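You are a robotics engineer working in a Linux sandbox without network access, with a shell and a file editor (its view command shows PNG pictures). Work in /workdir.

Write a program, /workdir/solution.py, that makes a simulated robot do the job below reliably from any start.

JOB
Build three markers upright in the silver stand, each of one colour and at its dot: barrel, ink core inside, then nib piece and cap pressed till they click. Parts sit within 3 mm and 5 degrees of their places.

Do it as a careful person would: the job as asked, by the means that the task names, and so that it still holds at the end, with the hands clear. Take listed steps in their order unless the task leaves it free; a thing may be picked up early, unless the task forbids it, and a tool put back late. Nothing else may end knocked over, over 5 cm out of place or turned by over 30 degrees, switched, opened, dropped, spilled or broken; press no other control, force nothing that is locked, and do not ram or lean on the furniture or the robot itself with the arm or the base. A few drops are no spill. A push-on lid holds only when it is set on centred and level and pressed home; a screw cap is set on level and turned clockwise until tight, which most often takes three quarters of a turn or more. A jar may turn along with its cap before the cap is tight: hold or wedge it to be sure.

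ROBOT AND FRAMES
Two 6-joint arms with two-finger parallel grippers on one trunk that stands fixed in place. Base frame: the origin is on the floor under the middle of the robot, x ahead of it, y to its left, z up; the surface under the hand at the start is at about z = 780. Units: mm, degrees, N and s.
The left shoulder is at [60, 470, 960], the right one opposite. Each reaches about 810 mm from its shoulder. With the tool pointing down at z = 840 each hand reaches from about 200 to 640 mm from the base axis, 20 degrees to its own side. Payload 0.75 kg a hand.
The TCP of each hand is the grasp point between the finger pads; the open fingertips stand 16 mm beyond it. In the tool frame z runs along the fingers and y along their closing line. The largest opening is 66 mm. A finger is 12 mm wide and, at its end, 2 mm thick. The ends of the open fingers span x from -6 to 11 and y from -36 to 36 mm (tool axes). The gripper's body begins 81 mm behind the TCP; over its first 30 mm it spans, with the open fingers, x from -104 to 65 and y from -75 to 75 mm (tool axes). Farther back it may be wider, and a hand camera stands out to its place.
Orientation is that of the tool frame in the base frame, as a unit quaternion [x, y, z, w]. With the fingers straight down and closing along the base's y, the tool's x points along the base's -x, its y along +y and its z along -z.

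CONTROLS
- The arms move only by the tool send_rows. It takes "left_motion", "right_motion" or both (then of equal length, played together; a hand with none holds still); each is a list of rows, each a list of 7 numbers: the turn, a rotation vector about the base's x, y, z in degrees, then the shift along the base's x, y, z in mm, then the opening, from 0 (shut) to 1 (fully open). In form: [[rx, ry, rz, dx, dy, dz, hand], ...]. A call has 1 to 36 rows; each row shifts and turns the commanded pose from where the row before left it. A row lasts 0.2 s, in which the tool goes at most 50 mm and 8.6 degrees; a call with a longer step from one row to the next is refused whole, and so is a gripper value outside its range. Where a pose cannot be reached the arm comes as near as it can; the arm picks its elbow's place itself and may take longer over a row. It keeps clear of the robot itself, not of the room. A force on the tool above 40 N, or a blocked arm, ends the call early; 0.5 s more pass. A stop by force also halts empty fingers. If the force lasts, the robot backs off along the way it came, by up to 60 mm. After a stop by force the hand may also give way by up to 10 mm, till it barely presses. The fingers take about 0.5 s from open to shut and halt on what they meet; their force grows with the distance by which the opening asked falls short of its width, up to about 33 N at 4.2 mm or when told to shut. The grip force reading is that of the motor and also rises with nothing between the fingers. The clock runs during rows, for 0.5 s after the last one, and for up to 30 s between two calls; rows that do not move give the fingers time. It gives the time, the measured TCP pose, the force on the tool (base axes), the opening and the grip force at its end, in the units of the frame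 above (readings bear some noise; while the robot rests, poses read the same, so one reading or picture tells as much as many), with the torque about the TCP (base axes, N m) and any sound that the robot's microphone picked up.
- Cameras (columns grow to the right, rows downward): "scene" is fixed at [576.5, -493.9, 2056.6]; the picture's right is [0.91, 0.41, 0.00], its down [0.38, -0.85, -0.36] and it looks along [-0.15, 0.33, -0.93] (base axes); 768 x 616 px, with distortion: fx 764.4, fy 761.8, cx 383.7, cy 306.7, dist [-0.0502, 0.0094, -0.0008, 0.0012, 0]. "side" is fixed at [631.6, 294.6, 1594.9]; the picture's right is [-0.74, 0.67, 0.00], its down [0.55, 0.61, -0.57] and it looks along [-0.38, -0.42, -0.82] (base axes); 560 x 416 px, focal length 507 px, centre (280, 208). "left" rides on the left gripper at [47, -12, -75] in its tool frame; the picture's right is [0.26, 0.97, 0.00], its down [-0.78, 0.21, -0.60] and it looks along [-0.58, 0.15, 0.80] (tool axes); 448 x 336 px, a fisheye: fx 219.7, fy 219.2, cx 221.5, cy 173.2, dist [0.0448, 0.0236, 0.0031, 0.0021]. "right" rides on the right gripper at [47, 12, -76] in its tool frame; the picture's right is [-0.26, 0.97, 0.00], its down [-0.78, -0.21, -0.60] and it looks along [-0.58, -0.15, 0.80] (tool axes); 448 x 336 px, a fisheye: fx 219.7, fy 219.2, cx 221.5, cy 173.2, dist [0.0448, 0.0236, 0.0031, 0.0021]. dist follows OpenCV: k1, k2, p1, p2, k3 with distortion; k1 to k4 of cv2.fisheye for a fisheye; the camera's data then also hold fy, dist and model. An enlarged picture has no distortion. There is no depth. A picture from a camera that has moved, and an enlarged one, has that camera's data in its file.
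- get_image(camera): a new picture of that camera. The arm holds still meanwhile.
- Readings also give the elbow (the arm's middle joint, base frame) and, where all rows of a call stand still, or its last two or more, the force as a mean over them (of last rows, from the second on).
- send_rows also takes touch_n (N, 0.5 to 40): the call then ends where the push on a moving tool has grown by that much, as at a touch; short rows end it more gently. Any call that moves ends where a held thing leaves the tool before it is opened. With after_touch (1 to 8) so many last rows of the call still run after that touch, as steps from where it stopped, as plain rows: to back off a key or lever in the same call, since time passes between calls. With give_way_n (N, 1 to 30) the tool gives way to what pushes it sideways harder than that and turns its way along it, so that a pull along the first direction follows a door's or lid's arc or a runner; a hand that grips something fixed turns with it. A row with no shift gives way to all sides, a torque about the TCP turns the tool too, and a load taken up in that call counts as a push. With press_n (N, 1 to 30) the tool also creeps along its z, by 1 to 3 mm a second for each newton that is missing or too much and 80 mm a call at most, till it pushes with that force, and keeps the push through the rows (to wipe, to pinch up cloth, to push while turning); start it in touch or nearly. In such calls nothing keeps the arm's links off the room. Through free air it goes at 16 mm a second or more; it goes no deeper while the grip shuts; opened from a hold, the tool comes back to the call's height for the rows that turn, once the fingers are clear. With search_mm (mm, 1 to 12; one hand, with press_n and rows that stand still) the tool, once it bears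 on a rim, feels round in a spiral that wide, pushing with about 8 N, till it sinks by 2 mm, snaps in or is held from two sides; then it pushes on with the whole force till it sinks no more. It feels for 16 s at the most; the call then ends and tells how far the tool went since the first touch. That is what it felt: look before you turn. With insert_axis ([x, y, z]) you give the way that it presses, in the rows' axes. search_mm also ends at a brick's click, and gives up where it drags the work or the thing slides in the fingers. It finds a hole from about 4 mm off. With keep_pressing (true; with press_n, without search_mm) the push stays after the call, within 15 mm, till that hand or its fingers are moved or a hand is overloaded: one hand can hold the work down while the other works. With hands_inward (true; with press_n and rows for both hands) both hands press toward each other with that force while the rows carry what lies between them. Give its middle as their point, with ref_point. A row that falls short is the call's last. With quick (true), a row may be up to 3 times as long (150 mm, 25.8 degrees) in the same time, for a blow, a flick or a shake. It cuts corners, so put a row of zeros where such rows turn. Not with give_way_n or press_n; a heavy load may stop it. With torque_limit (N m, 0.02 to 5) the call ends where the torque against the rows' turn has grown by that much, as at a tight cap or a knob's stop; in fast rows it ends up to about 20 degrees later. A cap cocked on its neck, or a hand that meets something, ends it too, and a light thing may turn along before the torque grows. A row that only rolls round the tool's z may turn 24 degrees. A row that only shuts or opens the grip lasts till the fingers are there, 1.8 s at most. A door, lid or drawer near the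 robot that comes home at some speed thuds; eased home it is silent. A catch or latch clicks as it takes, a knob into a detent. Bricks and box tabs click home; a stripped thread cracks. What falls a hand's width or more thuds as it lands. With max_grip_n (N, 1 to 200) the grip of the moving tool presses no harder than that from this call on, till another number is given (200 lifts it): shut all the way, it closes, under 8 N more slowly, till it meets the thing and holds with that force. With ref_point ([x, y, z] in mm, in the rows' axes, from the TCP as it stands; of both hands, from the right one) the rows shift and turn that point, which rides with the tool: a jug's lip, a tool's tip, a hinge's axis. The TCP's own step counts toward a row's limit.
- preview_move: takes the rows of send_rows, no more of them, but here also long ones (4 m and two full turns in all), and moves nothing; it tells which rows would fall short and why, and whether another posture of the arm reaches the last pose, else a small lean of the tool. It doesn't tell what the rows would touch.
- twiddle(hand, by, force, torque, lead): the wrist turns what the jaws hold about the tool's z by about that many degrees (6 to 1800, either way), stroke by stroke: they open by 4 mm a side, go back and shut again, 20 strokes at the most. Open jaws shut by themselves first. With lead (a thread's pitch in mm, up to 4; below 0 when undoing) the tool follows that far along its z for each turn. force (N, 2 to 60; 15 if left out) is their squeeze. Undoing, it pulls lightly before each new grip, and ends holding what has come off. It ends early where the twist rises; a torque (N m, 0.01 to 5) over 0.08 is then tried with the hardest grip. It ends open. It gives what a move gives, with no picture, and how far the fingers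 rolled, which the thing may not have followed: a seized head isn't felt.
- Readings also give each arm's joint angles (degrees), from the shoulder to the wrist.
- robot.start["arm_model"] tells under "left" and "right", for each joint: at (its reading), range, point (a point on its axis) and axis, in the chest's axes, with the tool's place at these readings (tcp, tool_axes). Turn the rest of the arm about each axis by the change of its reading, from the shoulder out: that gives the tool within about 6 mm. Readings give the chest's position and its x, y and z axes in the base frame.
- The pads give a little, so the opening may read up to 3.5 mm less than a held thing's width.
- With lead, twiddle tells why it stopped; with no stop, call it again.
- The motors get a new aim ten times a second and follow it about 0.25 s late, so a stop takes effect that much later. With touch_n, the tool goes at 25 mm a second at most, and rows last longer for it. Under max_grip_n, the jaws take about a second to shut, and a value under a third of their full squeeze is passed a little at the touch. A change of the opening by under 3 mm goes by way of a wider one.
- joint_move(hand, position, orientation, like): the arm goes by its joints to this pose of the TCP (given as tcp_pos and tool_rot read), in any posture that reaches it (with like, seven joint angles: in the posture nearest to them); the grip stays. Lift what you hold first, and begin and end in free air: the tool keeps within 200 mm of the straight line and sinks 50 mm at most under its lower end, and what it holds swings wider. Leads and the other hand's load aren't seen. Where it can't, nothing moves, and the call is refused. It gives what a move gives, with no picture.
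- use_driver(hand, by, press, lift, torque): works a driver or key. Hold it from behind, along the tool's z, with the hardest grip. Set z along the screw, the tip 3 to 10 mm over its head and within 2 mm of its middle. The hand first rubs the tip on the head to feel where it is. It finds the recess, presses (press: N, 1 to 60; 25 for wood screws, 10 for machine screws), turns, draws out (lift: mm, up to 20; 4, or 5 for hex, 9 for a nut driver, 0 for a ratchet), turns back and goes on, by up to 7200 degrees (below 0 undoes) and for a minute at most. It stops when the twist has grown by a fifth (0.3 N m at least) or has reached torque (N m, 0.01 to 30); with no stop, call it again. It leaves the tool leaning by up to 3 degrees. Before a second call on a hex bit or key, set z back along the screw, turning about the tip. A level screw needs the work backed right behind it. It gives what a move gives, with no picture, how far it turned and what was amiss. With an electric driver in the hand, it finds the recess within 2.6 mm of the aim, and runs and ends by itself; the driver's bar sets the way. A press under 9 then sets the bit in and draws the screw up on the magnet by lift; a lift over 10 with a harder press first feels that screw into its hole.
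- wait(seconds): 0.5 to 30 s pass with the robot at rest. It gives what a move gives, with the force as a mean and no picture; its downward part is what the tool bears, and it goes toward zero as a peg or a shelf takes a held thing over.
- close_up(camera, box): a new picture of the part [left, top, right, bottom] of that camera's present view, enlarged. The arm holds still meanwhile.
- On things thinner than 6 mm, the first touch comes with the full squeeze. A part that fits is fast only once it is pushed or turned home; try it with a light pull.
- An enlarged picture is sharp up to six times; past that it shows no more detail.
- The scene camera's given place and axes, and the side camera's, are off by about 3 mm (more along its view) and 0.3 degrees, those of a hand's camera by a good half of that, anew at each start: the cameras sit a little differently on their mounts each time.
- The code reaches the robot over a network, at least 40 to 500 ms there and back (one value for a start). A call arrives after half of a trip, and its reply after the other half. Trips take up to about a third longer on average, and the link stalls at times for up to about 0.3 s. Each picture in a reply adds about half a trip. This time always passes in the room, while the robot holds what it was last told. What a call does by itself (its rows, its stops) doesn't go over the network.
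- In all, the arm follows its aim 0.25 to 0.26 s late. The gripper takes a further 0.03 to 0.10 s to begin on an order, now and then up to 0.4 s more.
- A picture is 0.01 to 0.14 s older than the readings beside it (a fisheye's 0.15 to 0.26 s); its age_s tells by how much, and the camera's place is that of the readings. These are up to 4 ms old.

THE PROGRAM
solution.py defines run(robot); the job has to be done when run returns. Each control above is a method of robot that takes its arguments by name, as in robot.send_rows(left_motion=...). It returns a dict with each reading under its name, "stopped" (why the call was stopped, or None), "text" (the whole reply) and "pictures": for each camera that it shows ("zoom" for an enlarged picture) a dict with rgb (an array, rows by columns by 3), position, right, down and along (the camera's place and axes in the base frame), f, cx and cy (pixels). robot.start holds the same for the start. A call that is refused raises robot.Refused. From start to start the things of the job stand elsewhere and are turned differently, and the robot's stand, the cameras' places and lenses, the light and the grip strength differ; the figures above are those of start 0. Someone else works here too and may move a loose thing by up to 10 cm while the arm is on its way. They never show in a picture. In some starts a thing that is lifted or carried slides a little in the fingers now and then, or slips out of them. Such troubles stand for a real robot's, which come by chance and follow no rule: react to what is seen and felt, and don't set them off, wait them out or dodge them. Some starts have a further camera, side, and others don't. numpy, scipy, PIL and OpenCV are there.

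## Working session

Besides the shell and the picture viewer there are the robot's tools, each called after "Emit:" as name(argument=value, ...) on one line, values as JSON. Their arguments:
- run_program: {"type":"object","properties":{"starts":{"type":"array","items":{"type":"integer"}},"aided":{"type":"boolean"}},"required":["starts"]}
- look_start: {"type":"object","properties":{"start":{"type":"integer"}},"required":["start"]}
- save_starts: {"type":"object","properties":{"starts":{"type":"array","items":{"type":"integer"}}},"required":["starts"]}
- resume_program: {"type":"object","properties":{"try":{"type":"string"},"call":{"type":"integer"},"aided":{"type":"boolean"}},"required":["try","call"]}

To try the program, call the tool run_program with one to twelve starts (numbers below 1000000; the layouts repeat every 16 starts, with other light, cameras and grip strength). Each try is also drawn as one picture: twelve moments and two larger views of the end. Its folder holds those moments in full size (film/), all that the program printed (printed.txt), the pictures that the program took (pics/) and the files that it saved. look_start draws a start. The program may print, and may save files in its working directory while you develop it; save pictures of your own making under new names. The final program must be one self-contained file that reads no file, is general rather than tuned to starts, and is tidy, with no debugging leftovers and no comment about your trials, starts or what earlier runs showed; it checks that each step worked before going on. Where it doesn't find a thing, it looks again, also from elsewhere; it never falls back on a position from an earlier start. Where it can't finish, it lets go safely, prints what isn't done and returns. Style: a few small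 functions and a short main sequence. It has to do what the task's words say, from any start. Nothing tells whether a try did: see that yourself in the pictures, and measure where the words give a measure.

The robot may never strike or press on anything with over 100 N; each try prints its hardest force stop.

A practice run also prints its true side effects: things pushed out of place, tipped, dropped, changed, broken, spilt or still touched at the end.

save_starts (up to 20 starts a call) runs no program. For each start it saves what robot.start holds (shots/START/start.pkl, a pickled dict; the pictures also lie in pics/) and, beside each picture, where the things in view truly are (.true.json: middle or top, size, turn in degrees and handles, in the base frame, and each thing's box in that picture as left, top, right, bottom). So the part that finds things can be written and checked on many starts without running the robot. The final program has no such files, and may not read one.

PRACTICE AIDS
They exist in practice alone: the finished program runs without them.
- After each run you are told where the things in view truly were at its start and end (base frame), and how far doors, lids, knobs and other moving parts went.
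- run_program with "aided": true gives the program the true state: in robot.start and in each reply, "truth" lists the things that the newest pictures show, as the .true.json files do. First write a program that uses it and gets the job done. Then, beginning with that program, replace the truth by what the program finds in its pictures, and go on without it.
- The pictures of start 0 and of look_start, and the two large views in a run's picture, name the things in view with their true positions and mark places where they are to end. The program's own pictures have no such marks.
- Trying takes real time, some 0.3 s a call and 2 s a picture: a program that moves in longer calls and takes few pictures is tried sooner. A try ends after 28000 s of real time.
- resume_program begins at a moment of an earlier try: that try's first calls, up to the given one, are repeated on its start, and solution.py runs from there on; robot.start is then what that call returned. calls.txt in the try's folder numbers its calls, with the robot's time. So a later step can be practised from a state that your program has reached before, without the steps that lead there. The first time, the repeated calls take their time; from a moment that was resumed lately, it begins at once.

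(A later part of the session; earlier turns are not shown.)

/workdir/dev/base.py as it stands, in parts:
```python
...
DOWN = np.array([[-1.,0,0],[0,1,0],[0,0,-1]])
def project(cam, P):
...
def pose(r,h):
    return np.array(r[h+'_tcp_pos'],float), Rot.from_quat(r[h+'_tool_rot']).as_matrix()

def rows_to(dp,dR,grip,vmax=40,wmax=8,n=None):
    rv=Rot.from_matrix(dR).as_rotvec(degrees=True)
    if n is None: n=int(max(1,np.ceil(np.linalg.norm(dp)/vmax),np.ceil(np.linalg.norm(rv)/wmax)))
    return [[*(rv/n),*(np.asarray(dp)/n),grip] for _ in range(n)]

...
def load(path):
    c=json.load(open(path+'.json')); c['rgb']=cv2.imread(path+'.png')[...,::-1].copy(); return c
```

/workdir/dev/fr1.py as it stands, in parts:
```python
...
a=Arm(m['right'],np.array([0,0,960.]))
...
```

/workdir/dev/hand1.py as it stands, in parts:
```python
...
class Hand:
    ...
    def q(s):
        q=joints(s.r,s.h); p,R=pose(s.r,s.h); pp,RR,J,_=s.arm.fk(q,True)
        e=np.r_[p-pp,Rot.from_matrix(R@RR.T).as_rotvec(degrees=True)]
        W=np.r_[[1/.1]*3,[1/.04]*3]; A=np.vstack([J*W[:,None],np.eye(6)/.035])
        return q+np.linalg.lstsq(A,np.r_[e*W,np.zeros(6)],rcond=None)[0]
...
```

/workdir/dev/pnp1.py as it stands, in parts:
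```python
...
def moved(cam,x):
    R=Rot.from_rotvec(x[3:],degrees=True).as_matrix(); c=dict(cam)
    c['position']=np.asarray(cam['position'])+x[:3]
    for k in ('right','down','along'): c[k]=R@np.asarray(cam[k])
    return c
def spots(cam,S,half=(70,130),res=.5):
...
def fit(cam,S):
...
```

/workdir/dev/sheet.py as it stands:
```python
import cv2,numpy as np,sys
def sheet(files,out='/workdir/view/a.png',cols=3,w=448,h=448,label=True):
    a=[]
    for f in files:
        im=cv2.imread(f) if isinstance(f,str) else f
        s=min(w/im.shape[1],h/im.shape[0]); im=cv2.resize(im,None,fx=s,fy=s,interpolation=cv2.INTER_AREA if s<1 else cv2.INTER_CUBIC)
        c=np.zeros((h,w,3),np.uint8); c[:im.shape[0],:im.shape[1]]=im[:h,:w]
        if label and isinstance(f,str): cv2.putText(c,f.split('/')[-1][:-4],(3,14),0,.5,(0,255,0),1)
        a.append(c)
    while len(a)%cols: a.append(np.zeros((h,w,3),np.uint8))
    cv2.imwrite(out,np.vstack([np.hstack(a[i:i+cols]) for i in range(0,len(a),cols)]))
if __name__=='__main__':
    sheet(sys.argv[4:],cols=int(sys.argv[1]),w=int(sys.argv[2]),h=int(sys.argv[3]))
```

```bash
cd /workdir
cd dev; cat > kin2.py <<'EOF'
SIDE={'left':-1,'right':1}
UPPER,FORE,WRIST=np.array([59.5,0,300.]),300.,199.8
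def rot(axis,deg):
    c,s=np.cos(np.radians(deg)),np.sin(np.radians(deg))
    return np.array({'x':[[1,0,0],[0,c,-s],[0,s,c]],'y':[[c,0,s],[0,1,0],[-s,0,c]],'z':[[c,-s,0],[s,c,0],[0,0,1]]}[axis],float)
def shoulder(h): return np.array([60,-470.*SIDE[h],960])
def fk(h,q,jac=False):
    s=SIDE[h]; o=shoulder(h)
    R1=rot('z',s*q[0]); R2=R1@rot('y',q[1]); R3=R2@rot('y',q[2]); R4=R3@rot('z',s*q[3]); R5=R4@rot('y',q[4]); R=R5@rot('z',s*q[5])
    e=o+R2@UPPER; w=e+FORE*R3[:,2]; p=w+WRIST*R[:,2]
    if not jac: return p,R
    A=np.array([[0,0,s],R1[:,1],R1[:,1],s*R3[:,2],R4[:,1],s*R[:,2]]); P=np.array([o,o,e,w,w,w])
    return p,R,np.vstack([np.cross(A,p-P).T*np.pi/180,A.T]),P
def ik(h,p,R,near=None):
    s=SIDE[h]; w=p-WRIST*R[:,2]-shoulder(h); L=np.linalg.norm(UPPER); f0=np.arctan2(UPPER[0],UPPER[2])
    r=np.hypot(w[0],w[1]); c=(w@w-L*L-FORE**2)/(2*L*FORE)
    if abs(c)>1: return None
    g=np.arccos(c); a=np.degrees([np.arctan2(w[1],w[0]),np.arctan2(r,w[2])-np.arctan2(FORE*np.sin(g),L+FORE*c)-f0,g+f0])
    M=(rot('z',a[0])@rot('y',a[1]+a[2])).T@R
    sols=[np.r_[s*a[0],a[1],a[2],np.degrees([s*np.arctan2(k*M[1,2],k*M[0,2]),k*np.arccos(np.clip(M[2,2],-1,1)),s*np.arctan2(k*M[2,1],-k*M[2,0])])] for k in(1,-1)]
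    if near is None: return sols[0]
    sols=[near+(q-near+180)%360-180 for q in sols]
    return min(sols,key=lambda q:np.abs(q-near).sum())
def joints(r,h): return np.array(r[h+'_joint angles'])[[0,1,3,4,5,6]]
def tool(yaw,tilt): return rot('z',yaw)@rot('y',-tilt)@DOWN
EOF
cat base.py kin2.py > lib.py; cat > reach.py <<'EOF'
from lib import *
import glob
L=pickle.load(open('../runs/007_start11/log.pkl','rb'))
print(np.max([np.abs(ik(e[1],*pose(e[4],e[1]),joints(e[4],e[1]))-joints(e[4],e[1])) for e in L if e[0]=='send' and joints(e[4],e[1])[4]>20],0))
print(np.mean([fk(e[1],joints(e[4],e[1]))[0]-pose(e[4],e[1])[0] for e in L if e[0]=='send'],0))
def mint(h,p):
    d=p-shoulder(h); y=np.degrees(np.arctan2(d[1],d[0]))
    for t in range(0,91,5):
        qs=[ik(h,p+[0,0,z],tool(y,t)) for z in(0,45)]
        if all(q is not None and q[2]>35 and q[1]<66 for q in qs): return t
    return 99
for i in range(16):
    th={}
    for f in glob.glob(f'../shots/{i}/pics/*.true.json'):
        for t in json.load(open(f))['things']: th[t['name']]=t
    S=np.array(th['marker stand']['centre']); s=f'{i:2d} {S[:2]}'
    for k,zp,zh in(('marker barrel',870,875),('ink core',860,920),('nib piece',815,920),('marker cap',815,930)):
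        s+=' |'
        for c,dy in(('red',55),('purple',0),('blue',-55)):
            P=np.array(th[c+' '+k]['centre']);P[2]=zp; Hh=np.r_[S[:2]+[8,dy],zh]
            o=[(max(mint(h,P),mint(h,Hh)),h[0]) for h in SIDE]
            s+=' %2d%s'%min(o)
    print(s)
EOF
python3 reach.py
```

```text
[0.16 0.12 0.14 0.26 0.17 0.32]
[-0.04  0.01 -0.09]
 0 [ 465. -150.] | 30r 40r 15r |  5r  0r  0r | 45l  0r  0r |  5r  0r  0r
 1 [ 465. -150.] | 30r 40r 15r |  5r  0r  0r |  5r  0r  5r |  5r  0r  0r
 2 [ 415. -100.] | 20l 30l 20r |  5r  0r  0r | 15r  0r 10r |  5r  0r  0r
 3 [465.   0.] |  5l 20l 30l | 35r 20r 10r | 10l 20l 35l | 25l 25r 10r
 4 [465. -50.] | 15l 30l 40l | 25r 10r  0r | 20l 10r 35r | 25l 15r  0r
 5 [415.   0.] |  0l 10l 20l | 25r 15r  0r |  0l 15l 25l | 10l 15r  0r
 6 [415. -50.] | 10l 20l 30r | 15r  0r  0r | 10l 15r 25r | 15l  5r  0r
 7 [415.  50.] |  0l  0l 10l | 35r 25r 10r |  0l  0l 15l | 10l  5l 15r
 8 [515.  50.] | 10l 20l 30l | 55r 40r 30r | 10l 20l 30l | 15l 35l 30r
 9 [365.   0.] |  0l  0l 15l | 20r  5r  0r |  0l  5l 20l | 15l  5r  0r
10 [365. -50.] |  0l 15l 20r |  5r  0r  0r |  5l 10r 10r |  5r  0r  0r
11 [ 415. -150.] | 20r 30r  5r |  0r  0r  0r |  5r  0r  0r |  0r  0r  0r
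12 [515. -50.] | 25l 40l 50l | 30r 20r 10r | 30l 20r 20r | 30l 20r 15r
13 [ 415. -150.] | 20r 30r  5r |  0r  0r  0r |  0r  0r  0r |  0r  0r  0r
14 [465.   0.] |  5l 20l 30l | 35r 20r 10r | 10l 20l 35l | 15l 25l 10r
15 [ 465. -100.] | 25l 40l 25r | 15r  0r  0r | 30l 20r 20r | 15r  5r  0r
```

```bash
cd /workdir
cat > dev/hand2.py <<'EOF'
LOG=[]
def turn(A,B): return Rot.from_matrix(A@B.T).as_rotvec(degrees=True)
class Hand:
    def __init__(s,robot,h):
        s.robot=robot;s.h=h;s.r=robot.start
        s.p,s.R=pose(s.r,h); s.grip=1.
        s.c=ik(h,s.p,s.R,joints(s.r,h))
    def q(s):
        q=joints(s.r,s.h); p,R=pose(s.r,s.h); pp,RR,J,_=fk(s.h,q,True)
        e=np.r_[p-pp,turn(R,RR)]
        W=np.r_[[1/.1]*3,[1/.04]*3]; A=np.vstack([J*W[:,None],np.eye(6)/.035])
        return q+np.linalg.lstsq(A,np.r_[e*W,np.zeros(6)],rcond=None)[0]
    def send(s,rows,**k):
        q0=s.q()
        s.r=s.robot.send_rows(**{s.h+'_motion':[[float(x) for x in r] for r in rows]},**k)
        if s.r['stopped']: print('STOP',s.r['stopped'])
        LOG.append(('send',s.h,rows,k,{a:b for a,b in s.r.items() if a!='pictures'},s.c.copy(),q0,s.q()))
        return s.r
    def play(s,cs,still=1,vmax=45,**k):
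        rows=[]
        for c in cs:
            p,R=fk(s.h,c); rows+=rows_to(p-s.p,R@s.R.T,s.grip,vmax); s.p,s.R,s.c=p,R,np.array(c)
        rows+=[[0]*6+[s.grip]]*still
        for i in range(0,len(rows),36): s.send(rows[i:i+36],**k)
    def jgo(s,q,still=1):
        n=int(np.ceil(np.max(np.abs(q-s.c)/[4,4,5,7,7,7])))
        s.play([s.c+(q-s.c)*i/n for i in range(1,n+1)],still)
    def meas(s): return pose(s.r,s.h)
    def jm(s,p,R):
        s.r=s.robot.joint_move(hand=s.h,position=[float(x) for x in p],orientation=list(Rot.from_matrix(R).as_quat()))
        s.p,s.R=np.array(p,float),R; s.c=ik(s.h,s.p,R,joints(s.r,s.h))
    def pic(s,box=None,tag='',cam=None):
        cam=cam or s.h
        r=s.robot.get_image(camera=cam) if box is None else s.robot.close_up(camera=cam,box=[int(b) for b in box])
        c=r['pictures'][cam if box is None else 'zoom']
        LOG.append(('pic',s.h,tag,c,{a:b for a,b in s.r.items() if a!='pictures'},s.p.copy(),s.R.copy()))
        if box is None and cam==s.h: s.cam=c
        return c
    def setgrip(s,g,n=4,**k):
        s.grip=g; return s.send([[0]*6+[g]]*n,**k)
    def radial(s,p): return np.degrees(np.arctan2(*(np.array(p)-shoulder(s.h))[1::-1]))
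def savelog(): pickle.dump(LOG,open('log.pkl','wb'))
def savepic(name,c): cv2.imwrite(name+'.png',c['rgb'][...,::-1])
EOF
cat > dev/e5.py <<'EOF'
def run(robot):
    L,Rr=Hand(robot,'left'),Hand(robot,'right')
    Rr.jm([330,-350,1040],tool(0,0))
    sc=robot.start['pictures']['scene']
    P=np.array([460,200,1000.])
    for roll,g,tag in ((0,1,'top_open'),(0,.2,'top_13'),(90,.2,'side_13'),(180,0,'under_shut')):
        R=tool(-20,90)@rot('z',roll); L.grip=g
        L.jgo(ik('left',P,R,L.c),4)
        p,R=L.meas(); u,v=project(sc,p-60*R[:,2])[0]
        L.pic([u-140,v-112,u+140,v+112],tag,'scene')
        u,v=project(sc,p-20*R[:,2])[0]
        L.pic([u-64,v-51,u+64,v+51],tag+'_z','scene')
    for g in (0,.2,.5,1):
        L.grip=g; L.jgo(ik('left',np.array([420,60,930.]),tool(-30,0),L.c)+.01,5); print(g,L.r['left_finger_gap'],L.r['left_grasp_force'])
        savepic(f'self{g}',L.pic(tag='self')); savepic(f'selfz{g}',L.pic([140,70,300,230],tag='selfz'))
    savelog()
EOF
cat dev/base.py dev/kin2.py dev/hand2.py dev/e5.py > solution.py
```

```text
(no output)
```

Emit:
run_program(starts=[14], aided=true)

```text
start 14: the program ran to its end; ended at 29 s after 26 calls; force stops 0; side effects: none; picture: runs/008_start14/film.png
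truly, at the start (base frame, mm): red marker barrel middle [505.0, 170.0, 841.0], turned -90.0 degrees; red ink core middle [505.0, -222.0, 830.0], turned -90.0 degrees; purple marker barrel middle [505.0, 222.0, 841.0], turned -90.0 degrees; purple ink core middle [505.0, -118.0, 830.0], turned -90.0 degrees; blue marker barrel middle [505.0, 118.0, 841.0], turned -90.0 degrees; blue ink core middle [505.0, -170.0, 830.0], turned -90.0 degrees; red nib piece middle [375.0, 273.0, 798.0], turned 95.0 degrees; red marker cap middle [401.0, -57.0, 808.0], turned -42.0 degrees; purple nib piece middle [412.0, 63.0, 809.0], turned 11.0 degrees; purple marker cap middle [341.0, -139.0, 798.0], turned 33.0 degrees; blue nib piece middle [446.0, 160.0, 809.0], turned -58.0 degrees; blue marker cap middle [432.0, -205.0, 808.0], turned -148.0 degrees; marker stand middle [465.0, 0.0, 808.0], turned -90.0 degrees; marker parts board middle [450.0, 0.0, 796.0], turned -90.0 degrees; dark green fine tip cap middle [659.0, 222.0, 787.0], turned 54.0 degrees; light green marker middle [676.0, -96.0, 790.0], turned 157.0 degrees
truly, at the end (base frame, mm): red marker barrel middle [505.0, 170.0, 841.0], turned -90.0 degrees; red ink core middle [505.0, -222.0, 830.0], turned -90.0 degrees; purple marker barrel middle [505.0, 222.0, 841.0], turned -90.0 degrees; purple ink core middle [505.0, -118.0, 830.0], turned -90.0 degrees; blue marker barrel middle [505.0, 118.0, 841.0], turned -90.0 degrees; blue ink core middle [505.0, -170.0, 830.0], turned -90.0 degrees; red nib piece middle [375.0, 273.0, 798.0], turned 95.0 degrees; red marker cap middle [401.0, -57.0, 808.0], turned -42.0 degrees; purple nib piece middle [412.0, 63.0, 809.0], turned 11.0 degrees; purple marker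 cap middle [341.0, -139.0, 798.0], turned 33.0 degrees; blue nib piece middle [446.0, 160.0, 809.0], turned -58.0 degrees; blue marker cap middle [432.0, -205.0, 808.0], turned -148.0 degrees; marker stand middle [465.0, 0.0, 808.0], turned -90.0 degrees; marker parts board middle [450.0, 0.0, 796.0], turned -90.0 degrees; light green marker middle [676.0, -96.0, 790.0], turned 157.0 degrees; grid paper pad middle [696.0, -8.0, 782.0], turned -92.0 degrees
0 0.0 25.8
0.2 12.8 0.1
0.5 33.0 0.0
1 66.0 0.1
```

```bash
cd /workdir/dev; cat > grip1.py <<'EOF'
from lib import *
from sheet import sheet
L=pickle.load(open('../runs/008_start14/log.pkl','rb'))
ims=[]
for e in L:
    if e[0]=='pic' and e[2] in('top_open','side_13','under_shut','side_13_z','top_13_z','under_shut_z'):
        _,h,tag,cam,r,_,_=e; p,R=pose(r,h); ax=0 if 'side' in tag else 1
        z=tag.endswith('_z'); res=.16 if z else .45
        zs=np.arange(500)*res-(55 if z else 200); ws=(np.arange(500)-250)*res
        Z,W=np.meshgrid(zs,ws); P=p+Z.reshape(-1,1)*R[:,2]+W.reshape(-1,1)*R[:,ax]
        uv=project(cam,P).astype(np.float32).reshape(500,500,2)
        o=cv2.remap(cam['rgb'],uv[...,0],uv[...,1],cv2.INTER_LINEAR)[...,::-1]
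        o=(255*(o/255)**.6).astype(np.uint8).copy(); st=10 if z else 20
        for t in range(-200,120,st):
            i=int((t-zs[0])/res); cv2.line(o,(i,0),(i,499),(0,255,255) if t==0 else (0,160,0),1); cv2.putText(o,str(t),(i+1,10),0,.35,(0,0,255))
            i=int((t-ws[0])/res); cv2.line(o,(0,i),(499,i),(0,255,255) if t==0 else (0,160,0),1); cv2.putText(o,'xy'[ax]+str(t),(0,i-1),0,.35,(0,0,255))
        ims.append((z,o))
sheet([o for z,o in sorted(ims,key=lambda x:x[0])],w=500,h=500)
EOF
python3 grip1.py; python3 -c "
from sheet import sheet
sheet(['../runs/008_start14/'+f+'.png' for f in ('self0','self0.2','self1','selfz0','selfz0.2','selfz1')],'../view/b.png',3,400,400)"
```

```text
(no output)
```

View /workdir/view/a.png

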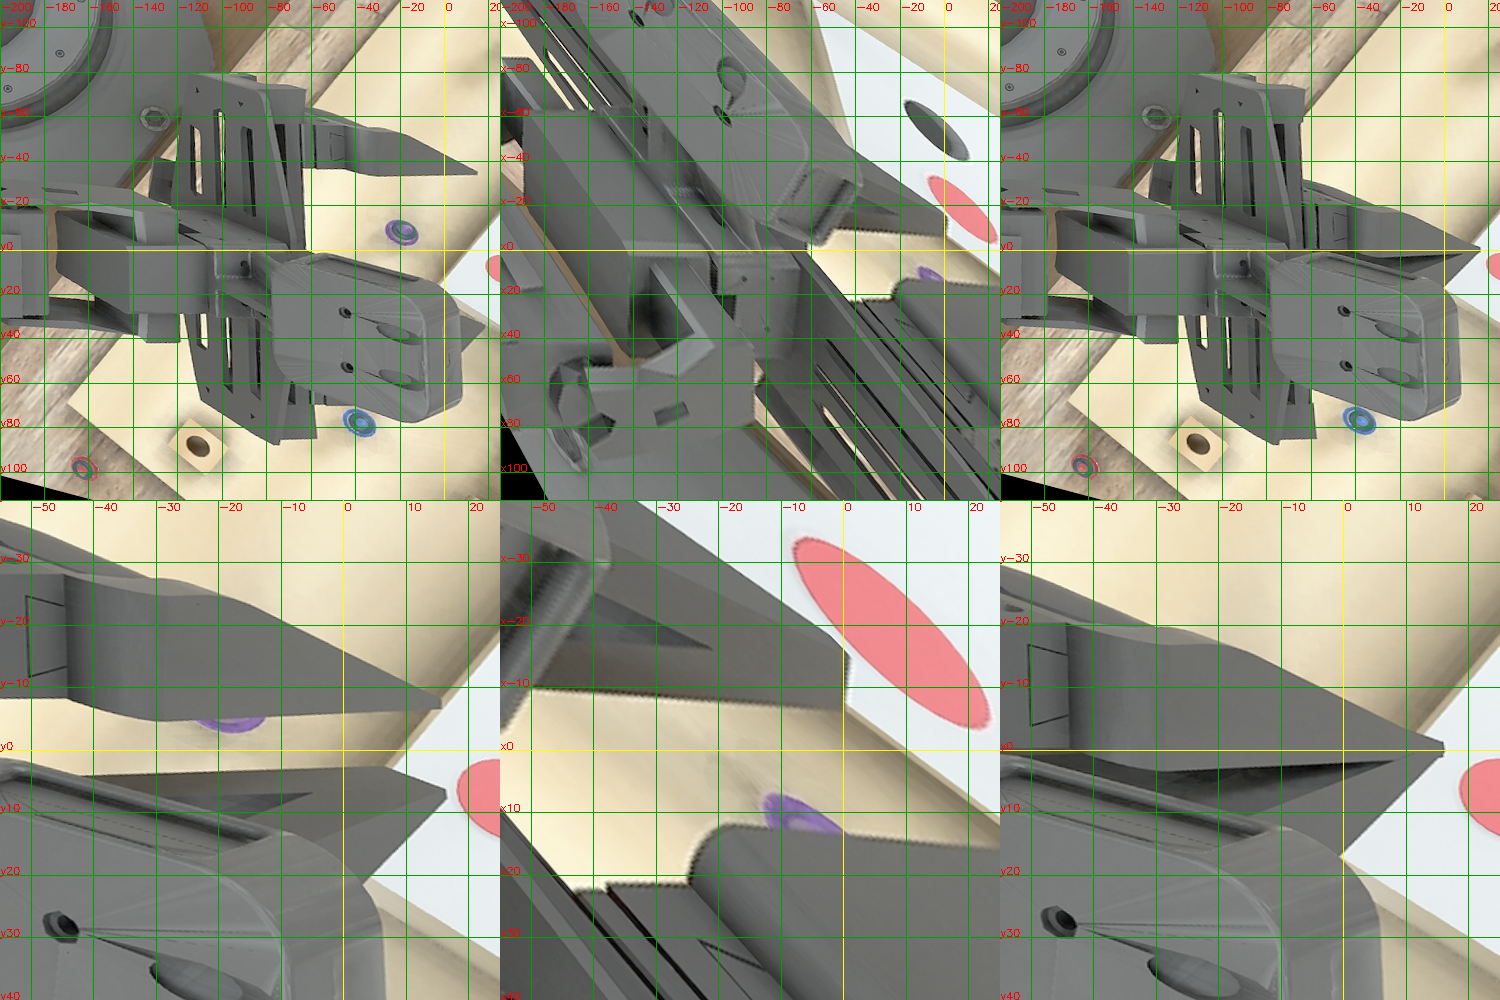

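View /workdir/view/b.png

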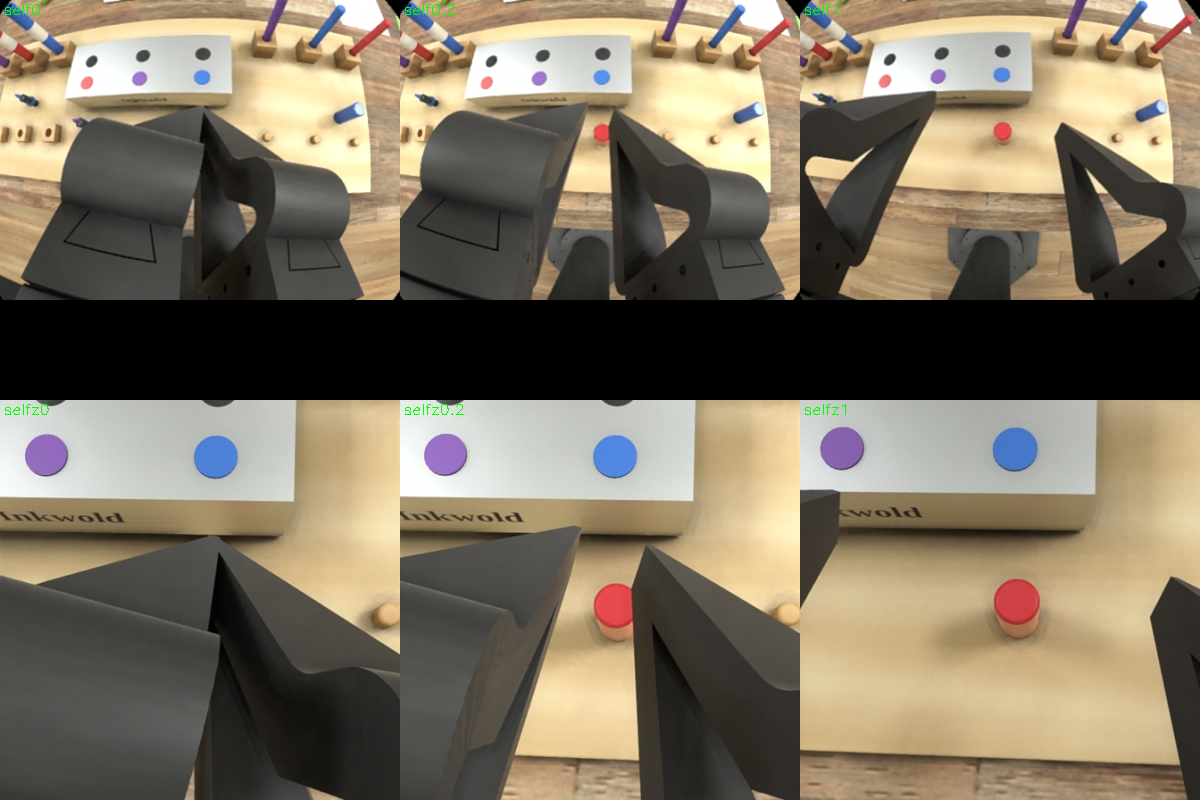

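```bash
cd /workdir && cat > dev/e5.py <<'EOF'
def run(robot):
    L,Rr=Hand(robot,'left'),Hand(robot,'right')
    Rr.jm([330,-350,1040],tool(0,0))
    sc=robot.start['pictures']['scene']
    P=np.array([480,190,1000.])
    for roll,g,tag in ((90,.2,'side_13'),(175,1,'under_open')):
        R=tool(-10,90)@rot('z',roll); L.setgrip(g)
        L.jm(P,R); print(L.r['left_joint angles'])
        p,R=L.meas(); u,v=project(sc,p-80*R[:,2])[0]
        L.pic([u-140,v-112,u+140,v+112],tag,'scene')
        u,v=project(sc,p-20*R[:,2])[0]
        L.pic([u-64,v-51,u+64,v+51],tag+'_z','scene')
    savelog()
EOF
cat dev/base.py dev/kin2.py dev/hand2.py dev/e5.py > solution.py
```

```text
(no output)
```

Emit:
run_program(starts=[14], aided=true)

```text
start 14: the program ran to its end; ended at 12 s after 9 calls; force stops 0; side effects: none; picture: runs/009_start14/film.png
truly, at the start (base frame, mm): red marker barrel middle [505.0, 170.0, 841.0], turned -90.0 degrees; red ink core middle [505.0, -222.0, 830.0], turned -90.0 degrees; purple marker barrel middle [505.0, 222.0, 841.0], turned -90.0 degrees; purple ink core middle [505.0, -118.0, 830.0], turned -90.0 degrees; blue marker barrel middle [505.0, 118.0, 841.0], turned -90.0 degrees; blue ink core middle [505.0, -170.0, 830.0], turned -90.0 degrees; red nib piece middle [375.0, 273.0, 798.0], turned 95.0 degrees; red marker cap middle [401.0, -57.0, 808.0], turned -42.0 degrees; purple nib piece middle [412.0, 63.0, 809.0], turned 11.0 degrees; purple marker cap middle [341.0, -139.0, 798.0], turned 33.0 degrees; blue nib piece middle [446.0, 160.0, 809.0], turned -58.0 degrees; blue marker cap middle [432.0, -205.0, 808.0], turned -148.0 degrees; marker stand middle [465.0, 0.0, 808.0], turned -90.0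 degrees; marker parts board middle [450.0, 0.0, 796.0], turned -90.0 degrees; dark green fine tip cap middle [659.0, 222.0, 787.0], turned 54.0 degrees; light green marker middle [676.0, -96.0, 790.0], turned 157.0 degrees
truly, at the end (base frame, mm): red marker barrel middle [505.0, 170.0, 841.0], turned -90.0 degrees; red ink core middle [505.0, -222.0, 830.0], turned -90.0 degrees; purple marker barrel middle [505.0, 222.0, 841.0], turned -90.0 degrees; purple ink core middle [505.0, -118.0, 830.0], turned -90.0 degrees; blue marker barrel middle [505.0, 118.0, 841.0], turned -90.0 degrees; blue ink core middle [505.0, -170.0, 830.0], turned -90.0 degrees; red nib piece middle [375.0, 273.0, 798.0], turned 95.0 degrees; red marker cap middle [401.0, -57.0, 808.0], turned -42.0 degrees; purple nib piece middle [412.0, 63.0, 809.0], turned 11.0 degrees; purple marker cap middle [341.0, -139.0, 798.0], turned 33.0 degrees; blue nib piece middle [446.0, 160.0, 809.0], turned -58.0 degrees; blue marker cap middle [432.0, -205.0, 808.0], turned -148.0 degrees; marker stand middle [465.0, 0.0, 808.0], turned -90.0 degrees; dark green fine tip cap middle [659.0, 222.0, 787.0], turned 54.0 degrees; marker parts board middle [450.0, 0.0, 796.0], turned -90.0 degrees; dark green marker middle [722.0, 178.0, 787.0], turned -126.0 degrees
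[47.8, 16.4, 0.0, 124.2, -134.7, 59.9, 62.9]
[47.8, 16.5, 0.0, 124.4, -134.8, 59.6, -21.5]
```

```bash
cd /workdir/dev; sed -i "s/008_start14/009_start14/; s/in('top_open'.*:/:/; s/w=500,h=500/w=500,h=500,cols=2/; s/ and e\[2\] :/:/" grip1.py; python3 grip1.py
```

```text
(no output)
```

View /workdir/view/a.png

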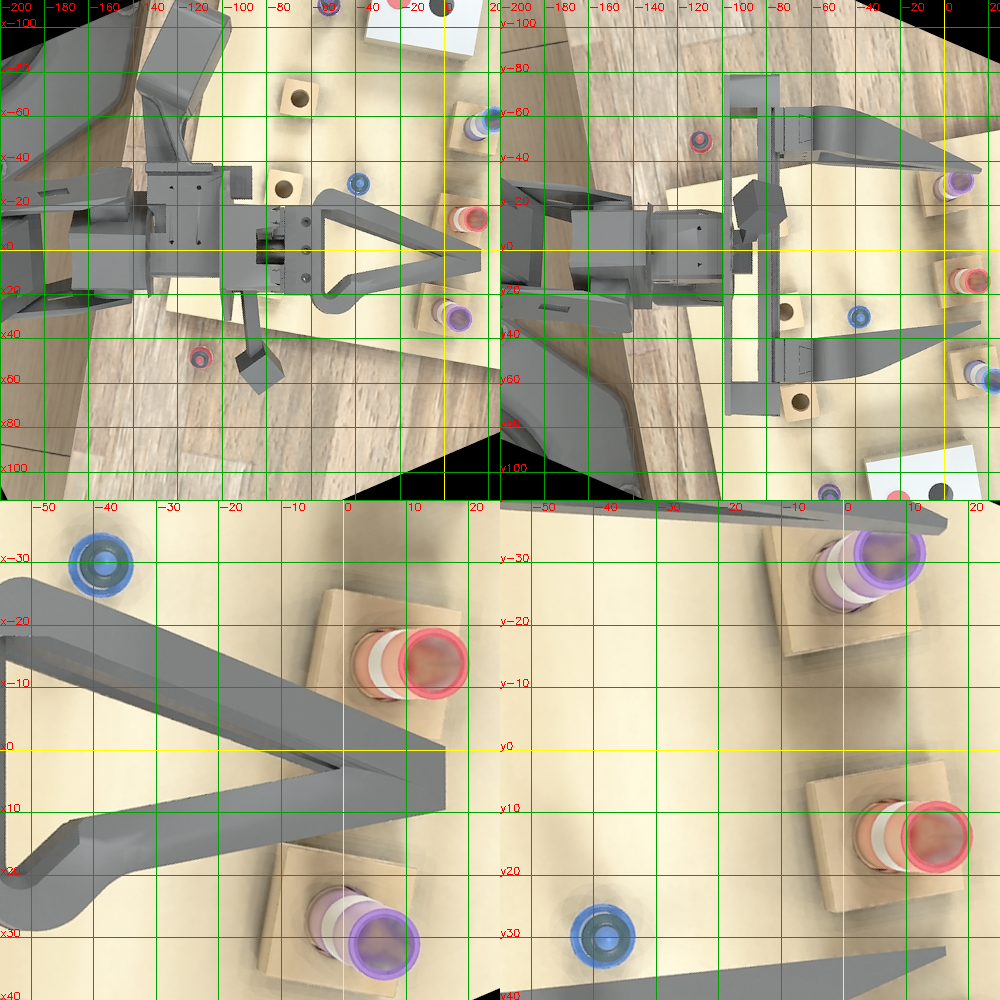

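```bash
cd /workdir
cat > dev/e6.py <<'EOF'
def run(robot):
    tr={t['name']:np.array(t['centre']) for t in robot.start['truth']}
    S=tr['marker stand'].copy(); S[2]=825
    L,Rr=Hand(robot,'left'),Hand(robot,'right')
    L.jm([330,420,1060],tool(0,0)); Rr.jm([330,-420,1060],tool(0,0))
    rng=np.random.default_rng(1)
    pts=np.array([[0,36,16],[0,-36,16],[65,20,-83],[65,-20,-83],[-107,0,-97],[20,76,-75],[20,-76,-75],[0,0,-200]])
    for H in (Rr,L):
        n=0
        while n<26:
            tilt=rng.uniform(-30,60); yaw=H.radial(S)+rng.uniform(-130,130); R=tool(yaw,tilt)
            off=rng.uniform(5,35); v=R@rot('y',off)@np.array([-.58,0,.8]); d=rng.uniform(130,230)
            p=S-d*v-R@np.array([47,0,-75])
            q=ik(H.h,p,R)
            if q is None or not(30<q[2]<150 and 18<q[4]<120 and abs(q[3])<120 and abs(q[5])<160 and q[1]<65): continue
            if min((fk(H.h,H.c+(q-H.c)*t)[0]+pts@fk(H.h,H.c+(q-H.c)*t)[1].T)[:,2].min() for t in np.linspace(0,1,12))<915: continue
            q1=q+rng.choice([-1,1],6)*[1,3,2,3,2,3]
            H.jgo(q1,0); H.jgo(q,2); n+=1
            H.pic(tag=(round(yaw),round(tilt)))
        H.jm([330,-420*SIDE[H.h],1060],tool(0,0))
    savelog()
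EOF
cat dev/base.py dev/kin2.py dev/hand2.py dev/e6.py > solution.py
```

```text
(no output)
```

Emit:
run_program(starts=[9,14,34], aided=true)

```text
start 9: the program ran to its end; ended at 283 s after 160 calls; force stops 0; side effects: none; picture: runs/010_start9/film.png
truly, at the start (base frame, mm): red marker barrel middle [405.0, 170.0, 841.0], turned -90.0 degrees; red ink core middle [405.0, -222.0, 830.0], turned -90.0 degrees; purple marker barrel middle [405.0, 222.0, 841.0], turned -90.0 degrees; purple ink core middle [405.0, -118.0, 830.0], turned -90.0 degrees; blue marker barrel middle [405.0, 118.0, 841.0], turned -90.0 degrees; blue ink core middle [405.0, -170.0, 830.0], turned -90.0 degrees; red nib piece middle [329.0, 235.0, 809.0], turned -21.0 degrees; red marker cap middle [275.0, -117.0, 808.0], turned -132.0 degrees; purple nib piece middle [327.0, 141.0, 809.0], turned -22.0 degrees; purple marker cap middle [341.0, -140.0, 808.0], turned -57.0 degrees; blue nib piece middle [347.0, 179.0, 809.0], turned 144.0 degrees; blue marker cap middle [242.0, -266.0, 798.0], turned 104.0 degrees; marker stand middle [365.0, 0.0, 808.0], turned -90.0 degrees; dark green fine tip cap middle [559.0, 222.0, 787.0], turned 54.0 degrees; marker parts board middle [350.0, 0.0, 796.0], turned -90.0 degrees; dark green marker middle [622.0, 178.0, 787.0], turned -126.0 degrees
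truly, at the end (base frame, mm): red marker barrel middle [405.0, 170.0, 841.0], turned -90.0 degrees; red ink core middle [405.0, -222.0, 830.0], turned -90.0 degrees; purple marker barrel middle [405.0, 222.0, 841.0], turned -90.0 degrees; purple ink core middle [405.0, -118.0, 830.0], turned -90.0 degrees; blue marker barrel middle [405.0, 118.0, 841.0], turned -90.0 degrees; blue ink core middle [405.0, -170.0, 830.0], turned -90.0 degrees; red nib piece middle [329.0, 235.0, 809.0], turned -21.0 degrees; red marker cap middle [275.0, -117.0, 808.0], turned -132.0 degrees; purple nib piece middle [327.0, 141.0, 809.0], turned -22.0 degrees; purple marker cap middle [341.0, -140.0, 808.0], turned -57.0 degrees; blue nib piece middle [347.0, 179.0, 809.0], turned 144.0 degrees; blue marker cap middle [242.0, -266.0, 798.0], turned 104.0 degrees; stamp scrubber middle [525.0, 440.0, 786.0], turned -88.0 degrees; stamp cleaner spray middle [530.0, 575.0, 830.0], turned -90.0 degrees; green card strip middle [540.0, -410.0, 780.0]; white card panel middle [548.0, -295.0, 780.0]
truly, parts that move: spray button slides from 0 (shut) to 6 (open) mm: -0 at the start, -0 to -0 on the way, -0 at the end

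start 14: the program ran to its end; ended at 214 s after 160 calls; force stops 0; side effects: none; picture: runs/010_start14/film.png
truly, at the start (base frame, mm): red marker barrel middle [505.0, 170.0, 841.0], turned -90.0 degrees; red ink core middle [505.0, -222.0, 830.0], turned -90.0 degrees; purple marker barrel middle [505.0, 222.0, 841.0], turned -90.0 degrees; purple ink core middle [505.0, -118.0, 830.0], turned -90.0 degrees; blue marker barrel middle [505.0, 118.0, 841.0], turned -90.0 degrees; blue ink core middle [505.0, -170.0, 830.0], turned -90.0 degrees; red nib piece middle [375.0, 273.0, 798.0], turned 95.0 degrees; red marker cap middle [401.0, -57.0, 808.0], turned -42.0 degrees; purple nib piece middle [412.0, 63.0, 809.0], turned 11.0 degrees; purple marker cap middle [341.0, -139.0, 798.0], turned 33.0 degrees; blue nib piece middle [446.0, 160.0, 809.0], turned -58.0 degrees; blue marker cap middle [432.0, -205.0, 808.0], turned -148.0 degrees; marker stand middle [465.0, 0.0, 808.0], turned -90.0 degrees; marker parts board middle [450.0, 0.0, 796.0], turned -90.0 degrees; dark green fine tip cap middle [659.0, 222.0, 787.0], turned 54.0 degrees; light green marker middle [676.0, -96.0, 790.0], turned 157.0 degrees
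truly, at the end (base frame, mm): red marker barrel middle [505.0, 170.0, 841.0], turned -90.0 degrees; red ink core middle [505.0, -222.0, 830.0], turned -90.0 degrees; purple marker barrel middle [505.0, 222.0, 841.0], turned -90.0 degrees; purple ink core middle [505.0, -118.0, 830.0], turned -90.0 degrees; blue marker barrel middle [505.0, 118.0, 841.0], turned -90.0 degrees; blue ink core middle [505.0, -170.0, 830.0], turned -90.0 degrees; red nib piece middle [375.0, 273.0, 798.0], turned 95.0 degrees; red marker cap middle [401.0, -57.0, 808.0], turned -42.0 degrees; purple nib piece middle [412.0, 63.0, 809.0], turned 11.0 degrees; purple marker cap middle [341.0, -139.0, 798.0], turned 33.0 degrees; blue nib piece middle [446.0, 160.0, 809.0], turned -58.0 degrees; blue marker cap middle [432.0, -205.0, 808.0], turned -148.0 degrees; spray button middle [630.0, 575.0, 892.0], slid to -0.0 (shut 0.0, open 6.0); stamp scrubber middle [625.0, 440.0, 786.0], turned -88.0 degrees; stamp cleaner spray middle [630.0, 575.0, 830.0], turned -90.0 degrees; green card strip middle [640.0, -410.0, 780.0]
truly, parts that move: spray button slides from 0 (shut) to 6 (open) mm: -0 at the start, -0 to -0 on the way, -0 at the end

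start 34: the program ran to its end; ended at 234 s after 160 calls; force stops 0; side effects: none; picture: runs/010_start34/film.png
truly, at the start (base frame, mm): red marker barrel middle [455.0, 70.0, 841.0], turned -90.0 degrees; red ink core middle [455.0, -322.0, 830.0], turned -90.0 degrees; purple marker barrel middle [455.0, 122.0, 841.0], turned -90.0 degrees; purple ink core middle [455.0, -218.0, 830.0], turned -90.0 degrees; blue marker barrel middle [455.0, 18.0, 841.0], turned -90.0 degrees; blue ink core middle [455.0, -270.0, 830.0], turned -90.0 degrees; red nib piece middle [317.0, 96.0, 809.0], turned 65.0 degrees; red marker cap middle [325.0, -214.0, 808.0], turned -105.0 degrees; purple nib piece middle [293.0, 39.0, 798.0], turned 17.0 degrees; purple marker cap middle [358.0, -287.0, 808.0], turned -170.0 degrees; blue nib piece middle [355.0, 70.0, 812.0], turned -90.0 degrees; blue marker cap middle [319.0, -414.0, 798.0], turned 36.0 degrees; marker stand middle [415.0, -100.0, 808.0], turned -90.0 degrees; marker parts board middle [400.0, -100.0, 796.0], turned -90.0 degrees; dark green fine tip cap middle [609.0, 122.0, 787.0], turned 54.0 degrees
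truly, at the end (base frame, mm): red marker barrel middle [455.0, 70.0, 841.0], turned -90.0 degrees; red ink core middle [455.0, -322.0, 830.0], turned -90.0 degrees; purple marker barrel middle [455.0, 122.0, 841.0], turned -90.0 degrees; purple ink core middle [455.0, -218.0, 830.0], turned -90.0 degrees; blue marker barrel middle [455.0, 18.0, 841.0], turned -90.0 degrees; blue ink core middle [455.0, -270.0, 830.0], turned -90.0 degrees; red nib piece middle [317.0, 96.0, 809.0], turned 65.0 degrees; red marker cap middle [325.0, -214.0, 808.0], turned -105.0 degrees; purple nib piece middle [293.0, 39.0, 798.0], turned 17.0 degrees; purple marker cap middle [358.0, -287.0, 808.0], turned -170.0 degrees; blue nib piece middle [355.0, 70.0, 812.0], turned -90.0 degrees; blue marker cap middle [319.0, -414.0, 798.0], turned 36.0 degrees; spray button middle [580.0, 475.0, 892.0], slid to -0.0 (shut 0.0, open 6.0); stamp cleaner spray middle [580.0, 475.0, 830.0], turned -90.0 degrees; stamp scrubber middle [575.0, 340.0, 786.0], turned -88.0 degrees; white card panel middle [598.0, -395.0, 780.0]
truly, parts that move: spray button slides from 0 (shut) to 6 (open) mm: -0 at the start, -0 to -0 on the way, -0 at the end
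```

```bash
ls /workdir/runs
```

```text
003_start11
004_start0
005_start14
006_start14
007_start11
008_start14
009_start14
010_start14
010_start34
010_start9
```

```bash
cd /workdir/dev; cat > cal1.py <<'EOF'
from lib import *
from pnp1 import fit,moved,spots
from scipy.optimize import least_squares
D={}
for st,S in((9,(365,0)),(14,(465,0)),(34,(415,-100))):
    L=pickle.load(open(f'../runs/010_start{st}/log.pkl','rb')); S=np.r_[S,825.]
    M=S+np.array([[x,y,0] for x in(-16,8) for y in(-55,0,55)])
    for e in L:
        if e[0]!='pic': continue
        _,h,tag,cam,r,cp,cR=e
        try: f=fit(cam,S)
        except Exception as ex: f=None
        if f is None or f[1]>.12: continue
        c=moved(cam,f[0]); P=spots(c,S,(40,90),.3); Dm=np.linalg.norm(M[:,None]-P,axis=2); ok=Dm.min(1)<.5
        if ok.sum()<5: continue
        D.setdefault((st,h),[]).append(dict(cam={k:v for k,v in cam.items() if k!='rgb'},r=r,M=M[ok],uv=project(c,P[Dm.argmin(1)[ok]]),x=f[0],cmd=(cp,cR)))
pickle.dump(D,open('cal.pkl','wb')); print({k:len(v) for k,v in D.items()})
EOF
python3 cal1.py
cat > cal2.py <<'EOF'
from lib import *
from pnp1 import moved
from scipy.optimize import least_squares
D=pickle.load(open('cal.pkl','rb'))
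def grav(h,q):
    p,R,J,P=fk(h,q,True); A=J[3:].T
    ms=[((P[0]+P[2])/2,1.,1),((P[2]+P[3])/2,.9,2),(P[3]+70*R[:,2],.9,5)]
    return np.array([sum(A[j]@np.cross(c-P[j],[0,0,-9.81e-3*m]) for c,m,k in ms if k>=j) for j in range(6)])
def model(h,d,x,mode):
    cam=d['cam']; p,R=pose(d['r'],h); q=ik(h,p,R,joints(d['r'],h))
    dq=x[:6].copy()
    if 'flex' in mode: dq+=x[12:18]*d['g']
    if 'play' in mode: dq+=x[18:24]*np.tanh(d['g']/.03)
    if 'lead' in mode: dq+=x[18:24]*(ik(h,*d['cmd'],q)-q)
    p2,R2=fk(h,q+dq); 
    if 'base' in mode: 
        B=Rot.from_rotvec(x[27:30],degrees=True).as_matrix(); p2=B@(p2-shoulder(h))+shoulder(h)+x[24:27]; R2=B@R2
    dR=R2@Rot.from_rotvec(x[9:12],degrees=True).as_matrix()@R.T
    c=dict(cam); c['position']=p2+R2@(R.T@(cam['position']-p)+x[6:9])
    for k in('right','down','along'): c[k]=dR@cam[k]
    return c
for (st,h),ds in D.items():
    for d in ds: d['g']=grav(h,joints(d['r'],h))
    for mode in('','flex','flex play','flex base','flex lead'):
        sig=np.r_[[3]*6,[2]*3,[.3]*3,[1]*6,[.5]*6,[5]*3,[1]*3]
        f=lambda x:np.r_[np.concatenate([(project(model(h,d,x,mode),d['M'])-d['uv']).ravel() for d in ds])/.3,x/sig]
        s=least_squares(f,np.zeros(30)); x=s.x
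        ep=[];er=[]
        for d in ds:
            c=model(h,d,x,mode); t=moved(d['cam'],d['x'])
            A=lambda c:np.array([c['right'],c['down'],c['along']]).T
            ep.append(c['position']-t['position']); er.append(Rot.from_matrix(A(c)@A(t).T).as_rotvec(degrees=True))
        print(st,h,f'[{mode}] rms px %.2f'%(np.std(s.fun[:-30])*.3),'pos',np.std(ep,0),'rot',np.std(er,0))
        if mode in('flex play',): print('     off',x[:6],'cam',x[6:12],'\n     flex',x[12:18],'play',x[18:24])
EOF
python3 cal2.py
```

```text
Traceback (most recent call last):
  File "/workdir/dev/cal1.py", line 14, in <module>
    c=moved(cam,f[0]); P=spots(c,S,(40,90),.3); Dm=np.linalg.norm(M[:,None]-P,axis=2); ok=Dm.min(1)<.5
                                                                  ~~~~~~~~~^~
ValueError: operands could not be broadcast together with shapes (6,1,3) (0,) 
Traceback (most recent call last):
  File "/workdir/dev/cal2.py", line 4, in <module>
    D=pickle.load(open('cal.pkl','rb'))
                  ~~~~^^^^^^^^^^^^^^^^
FileNotFoundError: [Errno 2] No such file or directory: 'cal.pkl'
```

```bash
cd /workdir/dev; sed -i 's/(40,90),.3)/(40,90),.4)/' cal1.py; python3 cal1.py; python3 cal2.py
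```

```text
{(9, 'right'): 22, (9, 'left'): 21, (14, 'right'): 24, (14, 'left'): 19, (34, 'right'): 19, (34, 'left'): 25}
9 right [] rms px 0.38 pos [1.2  0.84 0.84] rot [0.24 0.39 0.14]
9 right [flex] rms px 0.31 pos [1.04 0.76 0.83] rot [0.22 0.34 0.09]
9 right [flex play] rms px 0.28 pos [1.09 0.76 0.85] rot [0.22 0.36 0.09]
     off [-1.89 -1.32 -1.25  5.07  0.1   2.19] cam [ 0.24 -1.13  1.41 -0.44 -0.4   0.05] 
     flex [ 0.    0.06  0.5   0.46 -0.   -0.  ] play [-0.   -0.04 -0.03 -0.01 -0.08  0.  ]
9 right [flex base] rms px 0.24 pos [0.84 0.61 0.42] rot [0.18 0.3  0.12]
9 right [flex lead] rms px 0.27 pos [1.01 0.7  0.92] rot [0.21 0.33 0.07]
9 left [] rms px 0.29 pos [1.18 0.45 0.81] rot [0.13 0.33 0.15]
9 left [flex] rms px 0.24 pos [1.05 0.58 0.64] rot [0.16 0.3  0.09]
9 left [flex play] rms px 0.23 pos [1.04 0.53 0.69] rot [0.15 0.3  0.09]
     off [ 0.11  0.53 -1.44 -0.79  1.2   1.85] cam [ 2.58  0.26 -2.31 -0.29 -0.37  0.02] 
     flex [ 0.   -0.02  0.17 -0.18  0.75  0.  ] play [ 0.    0.01 -0.04  0.04 -0.03  0.  ]
9 left [flex base] rms px 0.22 pos [1.12 0.71 0.3 ] rot [0.2  0.31 0.09]
9 left [flex lead] rms px 0.15 pos [1.06 0.45 0.63] rot [0.1  0.3  0.08]
14 right [] rms px 0.39 pos [0.7 0.9 0.9] rot [0.26 0.15 0.11]
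14 right [flex] rms px 0.26 pos [0.71 0.69 0.96] rot [0.21 0.15 0.09]
14 right [flex play] rms px 0.25 pos [0.7  0.64 0.96] rot [0.21 0.15 0.09]
     off [-0.31 -0.27 -0.33  1.45 -0.44  1.64] cam [ 0.47  0.2  -1.77  0.58 -0.26  0.03] 
     flex [ 0.    0.02  0.16 -0.14 -0.83  0.  ] play [ 0.   -0.01 -0.01 -0.03 -0.11  0.  ]
14 right [flex base] rms px 0.17 pos [0.55 0.36 0.55] rot [0.13 0.17 0.08]
14 right [flex lead] rms px 0.23 pos [0.71 0.72 1.01] rot [0.2  0.17 0.1 ]
14 left [] rms px 0.16 pos [0.73 0.29 0.57] rot [0.07 0.21 0.05]
14 left [flex] rms px 0.16 pos [0.74 0.27 0.57] rot [0.08 0.21 0.05]
14 left [flex play] rms px 0.15 pos [0.74 0.26 0.59] rot [0.08 0.21 0.05]
     off [-0.02 -0.23  0.33  0.01 -0.02 -2.78] cam [-1.95  1.12  1.12 -0.09 -0.26  0.  ] 
     flex [-0.    0.01 -0.07 -0.21  0.07 -0.  ] play [-0.   -0.01  0.01  0.02 -0.03  0.  ]
14 left [flex base] rms px 0.14 pos [0.67 0.24 0.45] rot [0.07 0.23 0.05]
14 left [flex lead] rms px 0.14 pos [0.73 0.3  0.56] rot [0.07 0.2  0.06]
34 right [] rms px 0.35 pos [1.9  0.78 0.82] rot [0.31 0.57 0.13]
34 right [flex] rms px 0.25 pos [1.9  0.72 0.75] rot [0.24 0.57 0.08]
34 right [flex play] rms px 0.24 pos [1.87 0.75 0.74] rot [0.26 0.56 0.08]
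     off [-0.24  0.66 -1.46 -0.54  1.23 -3.44] cam [-0.7   0.57 -0.59 -0.39  0.05 -0.07] 
     flex [ 0.   -0.06  0.32 -0.86 -0.48 -0.  ] play [-0.    0.02 -0.04  0.02  0.04  0.  ]
34 right [flex base] rms px 0.16 pos [1.85 0.65 0.3 ] rot [0.19 0.55 0.05]
34 right [flex lead] rms px 0.22 pos [1.9  0.81 0.67] rot [0.28 0.56 0.1 ]
34 left [] rms px 0.41 pos [0.77 0.37 0.59] rot [0.12 0.18 0.07]
34 left [flex] rms px 0.39 pos [0.77 0.34 0.56] rot [0.11 0.18 0.08]
34 left [flex play] rms px 0.39 pos [0.76 0.33 0.55] rot [0.11 0.18 0.08]
     off [-0.29  0.26  0.05 -0.18  0.85  1.62] cam [-2.26  0.83 -1.39 -0.08  0.03  0.01] 
     flex [-0.   -0.01 -0.03  0.25 -0.21 -0.  ] play [ 0.    0.01  0.   -0.01  0.05  0.  ]
34 left [flex base] rms px 0.36 pos [0.49 0.37 0.51] rot [0.11 0.16 0.08]
34 left [flex lead] rms px 0.36 pos [0.74 0.33 0.52] rot [0.1  0.17 0.08]
```

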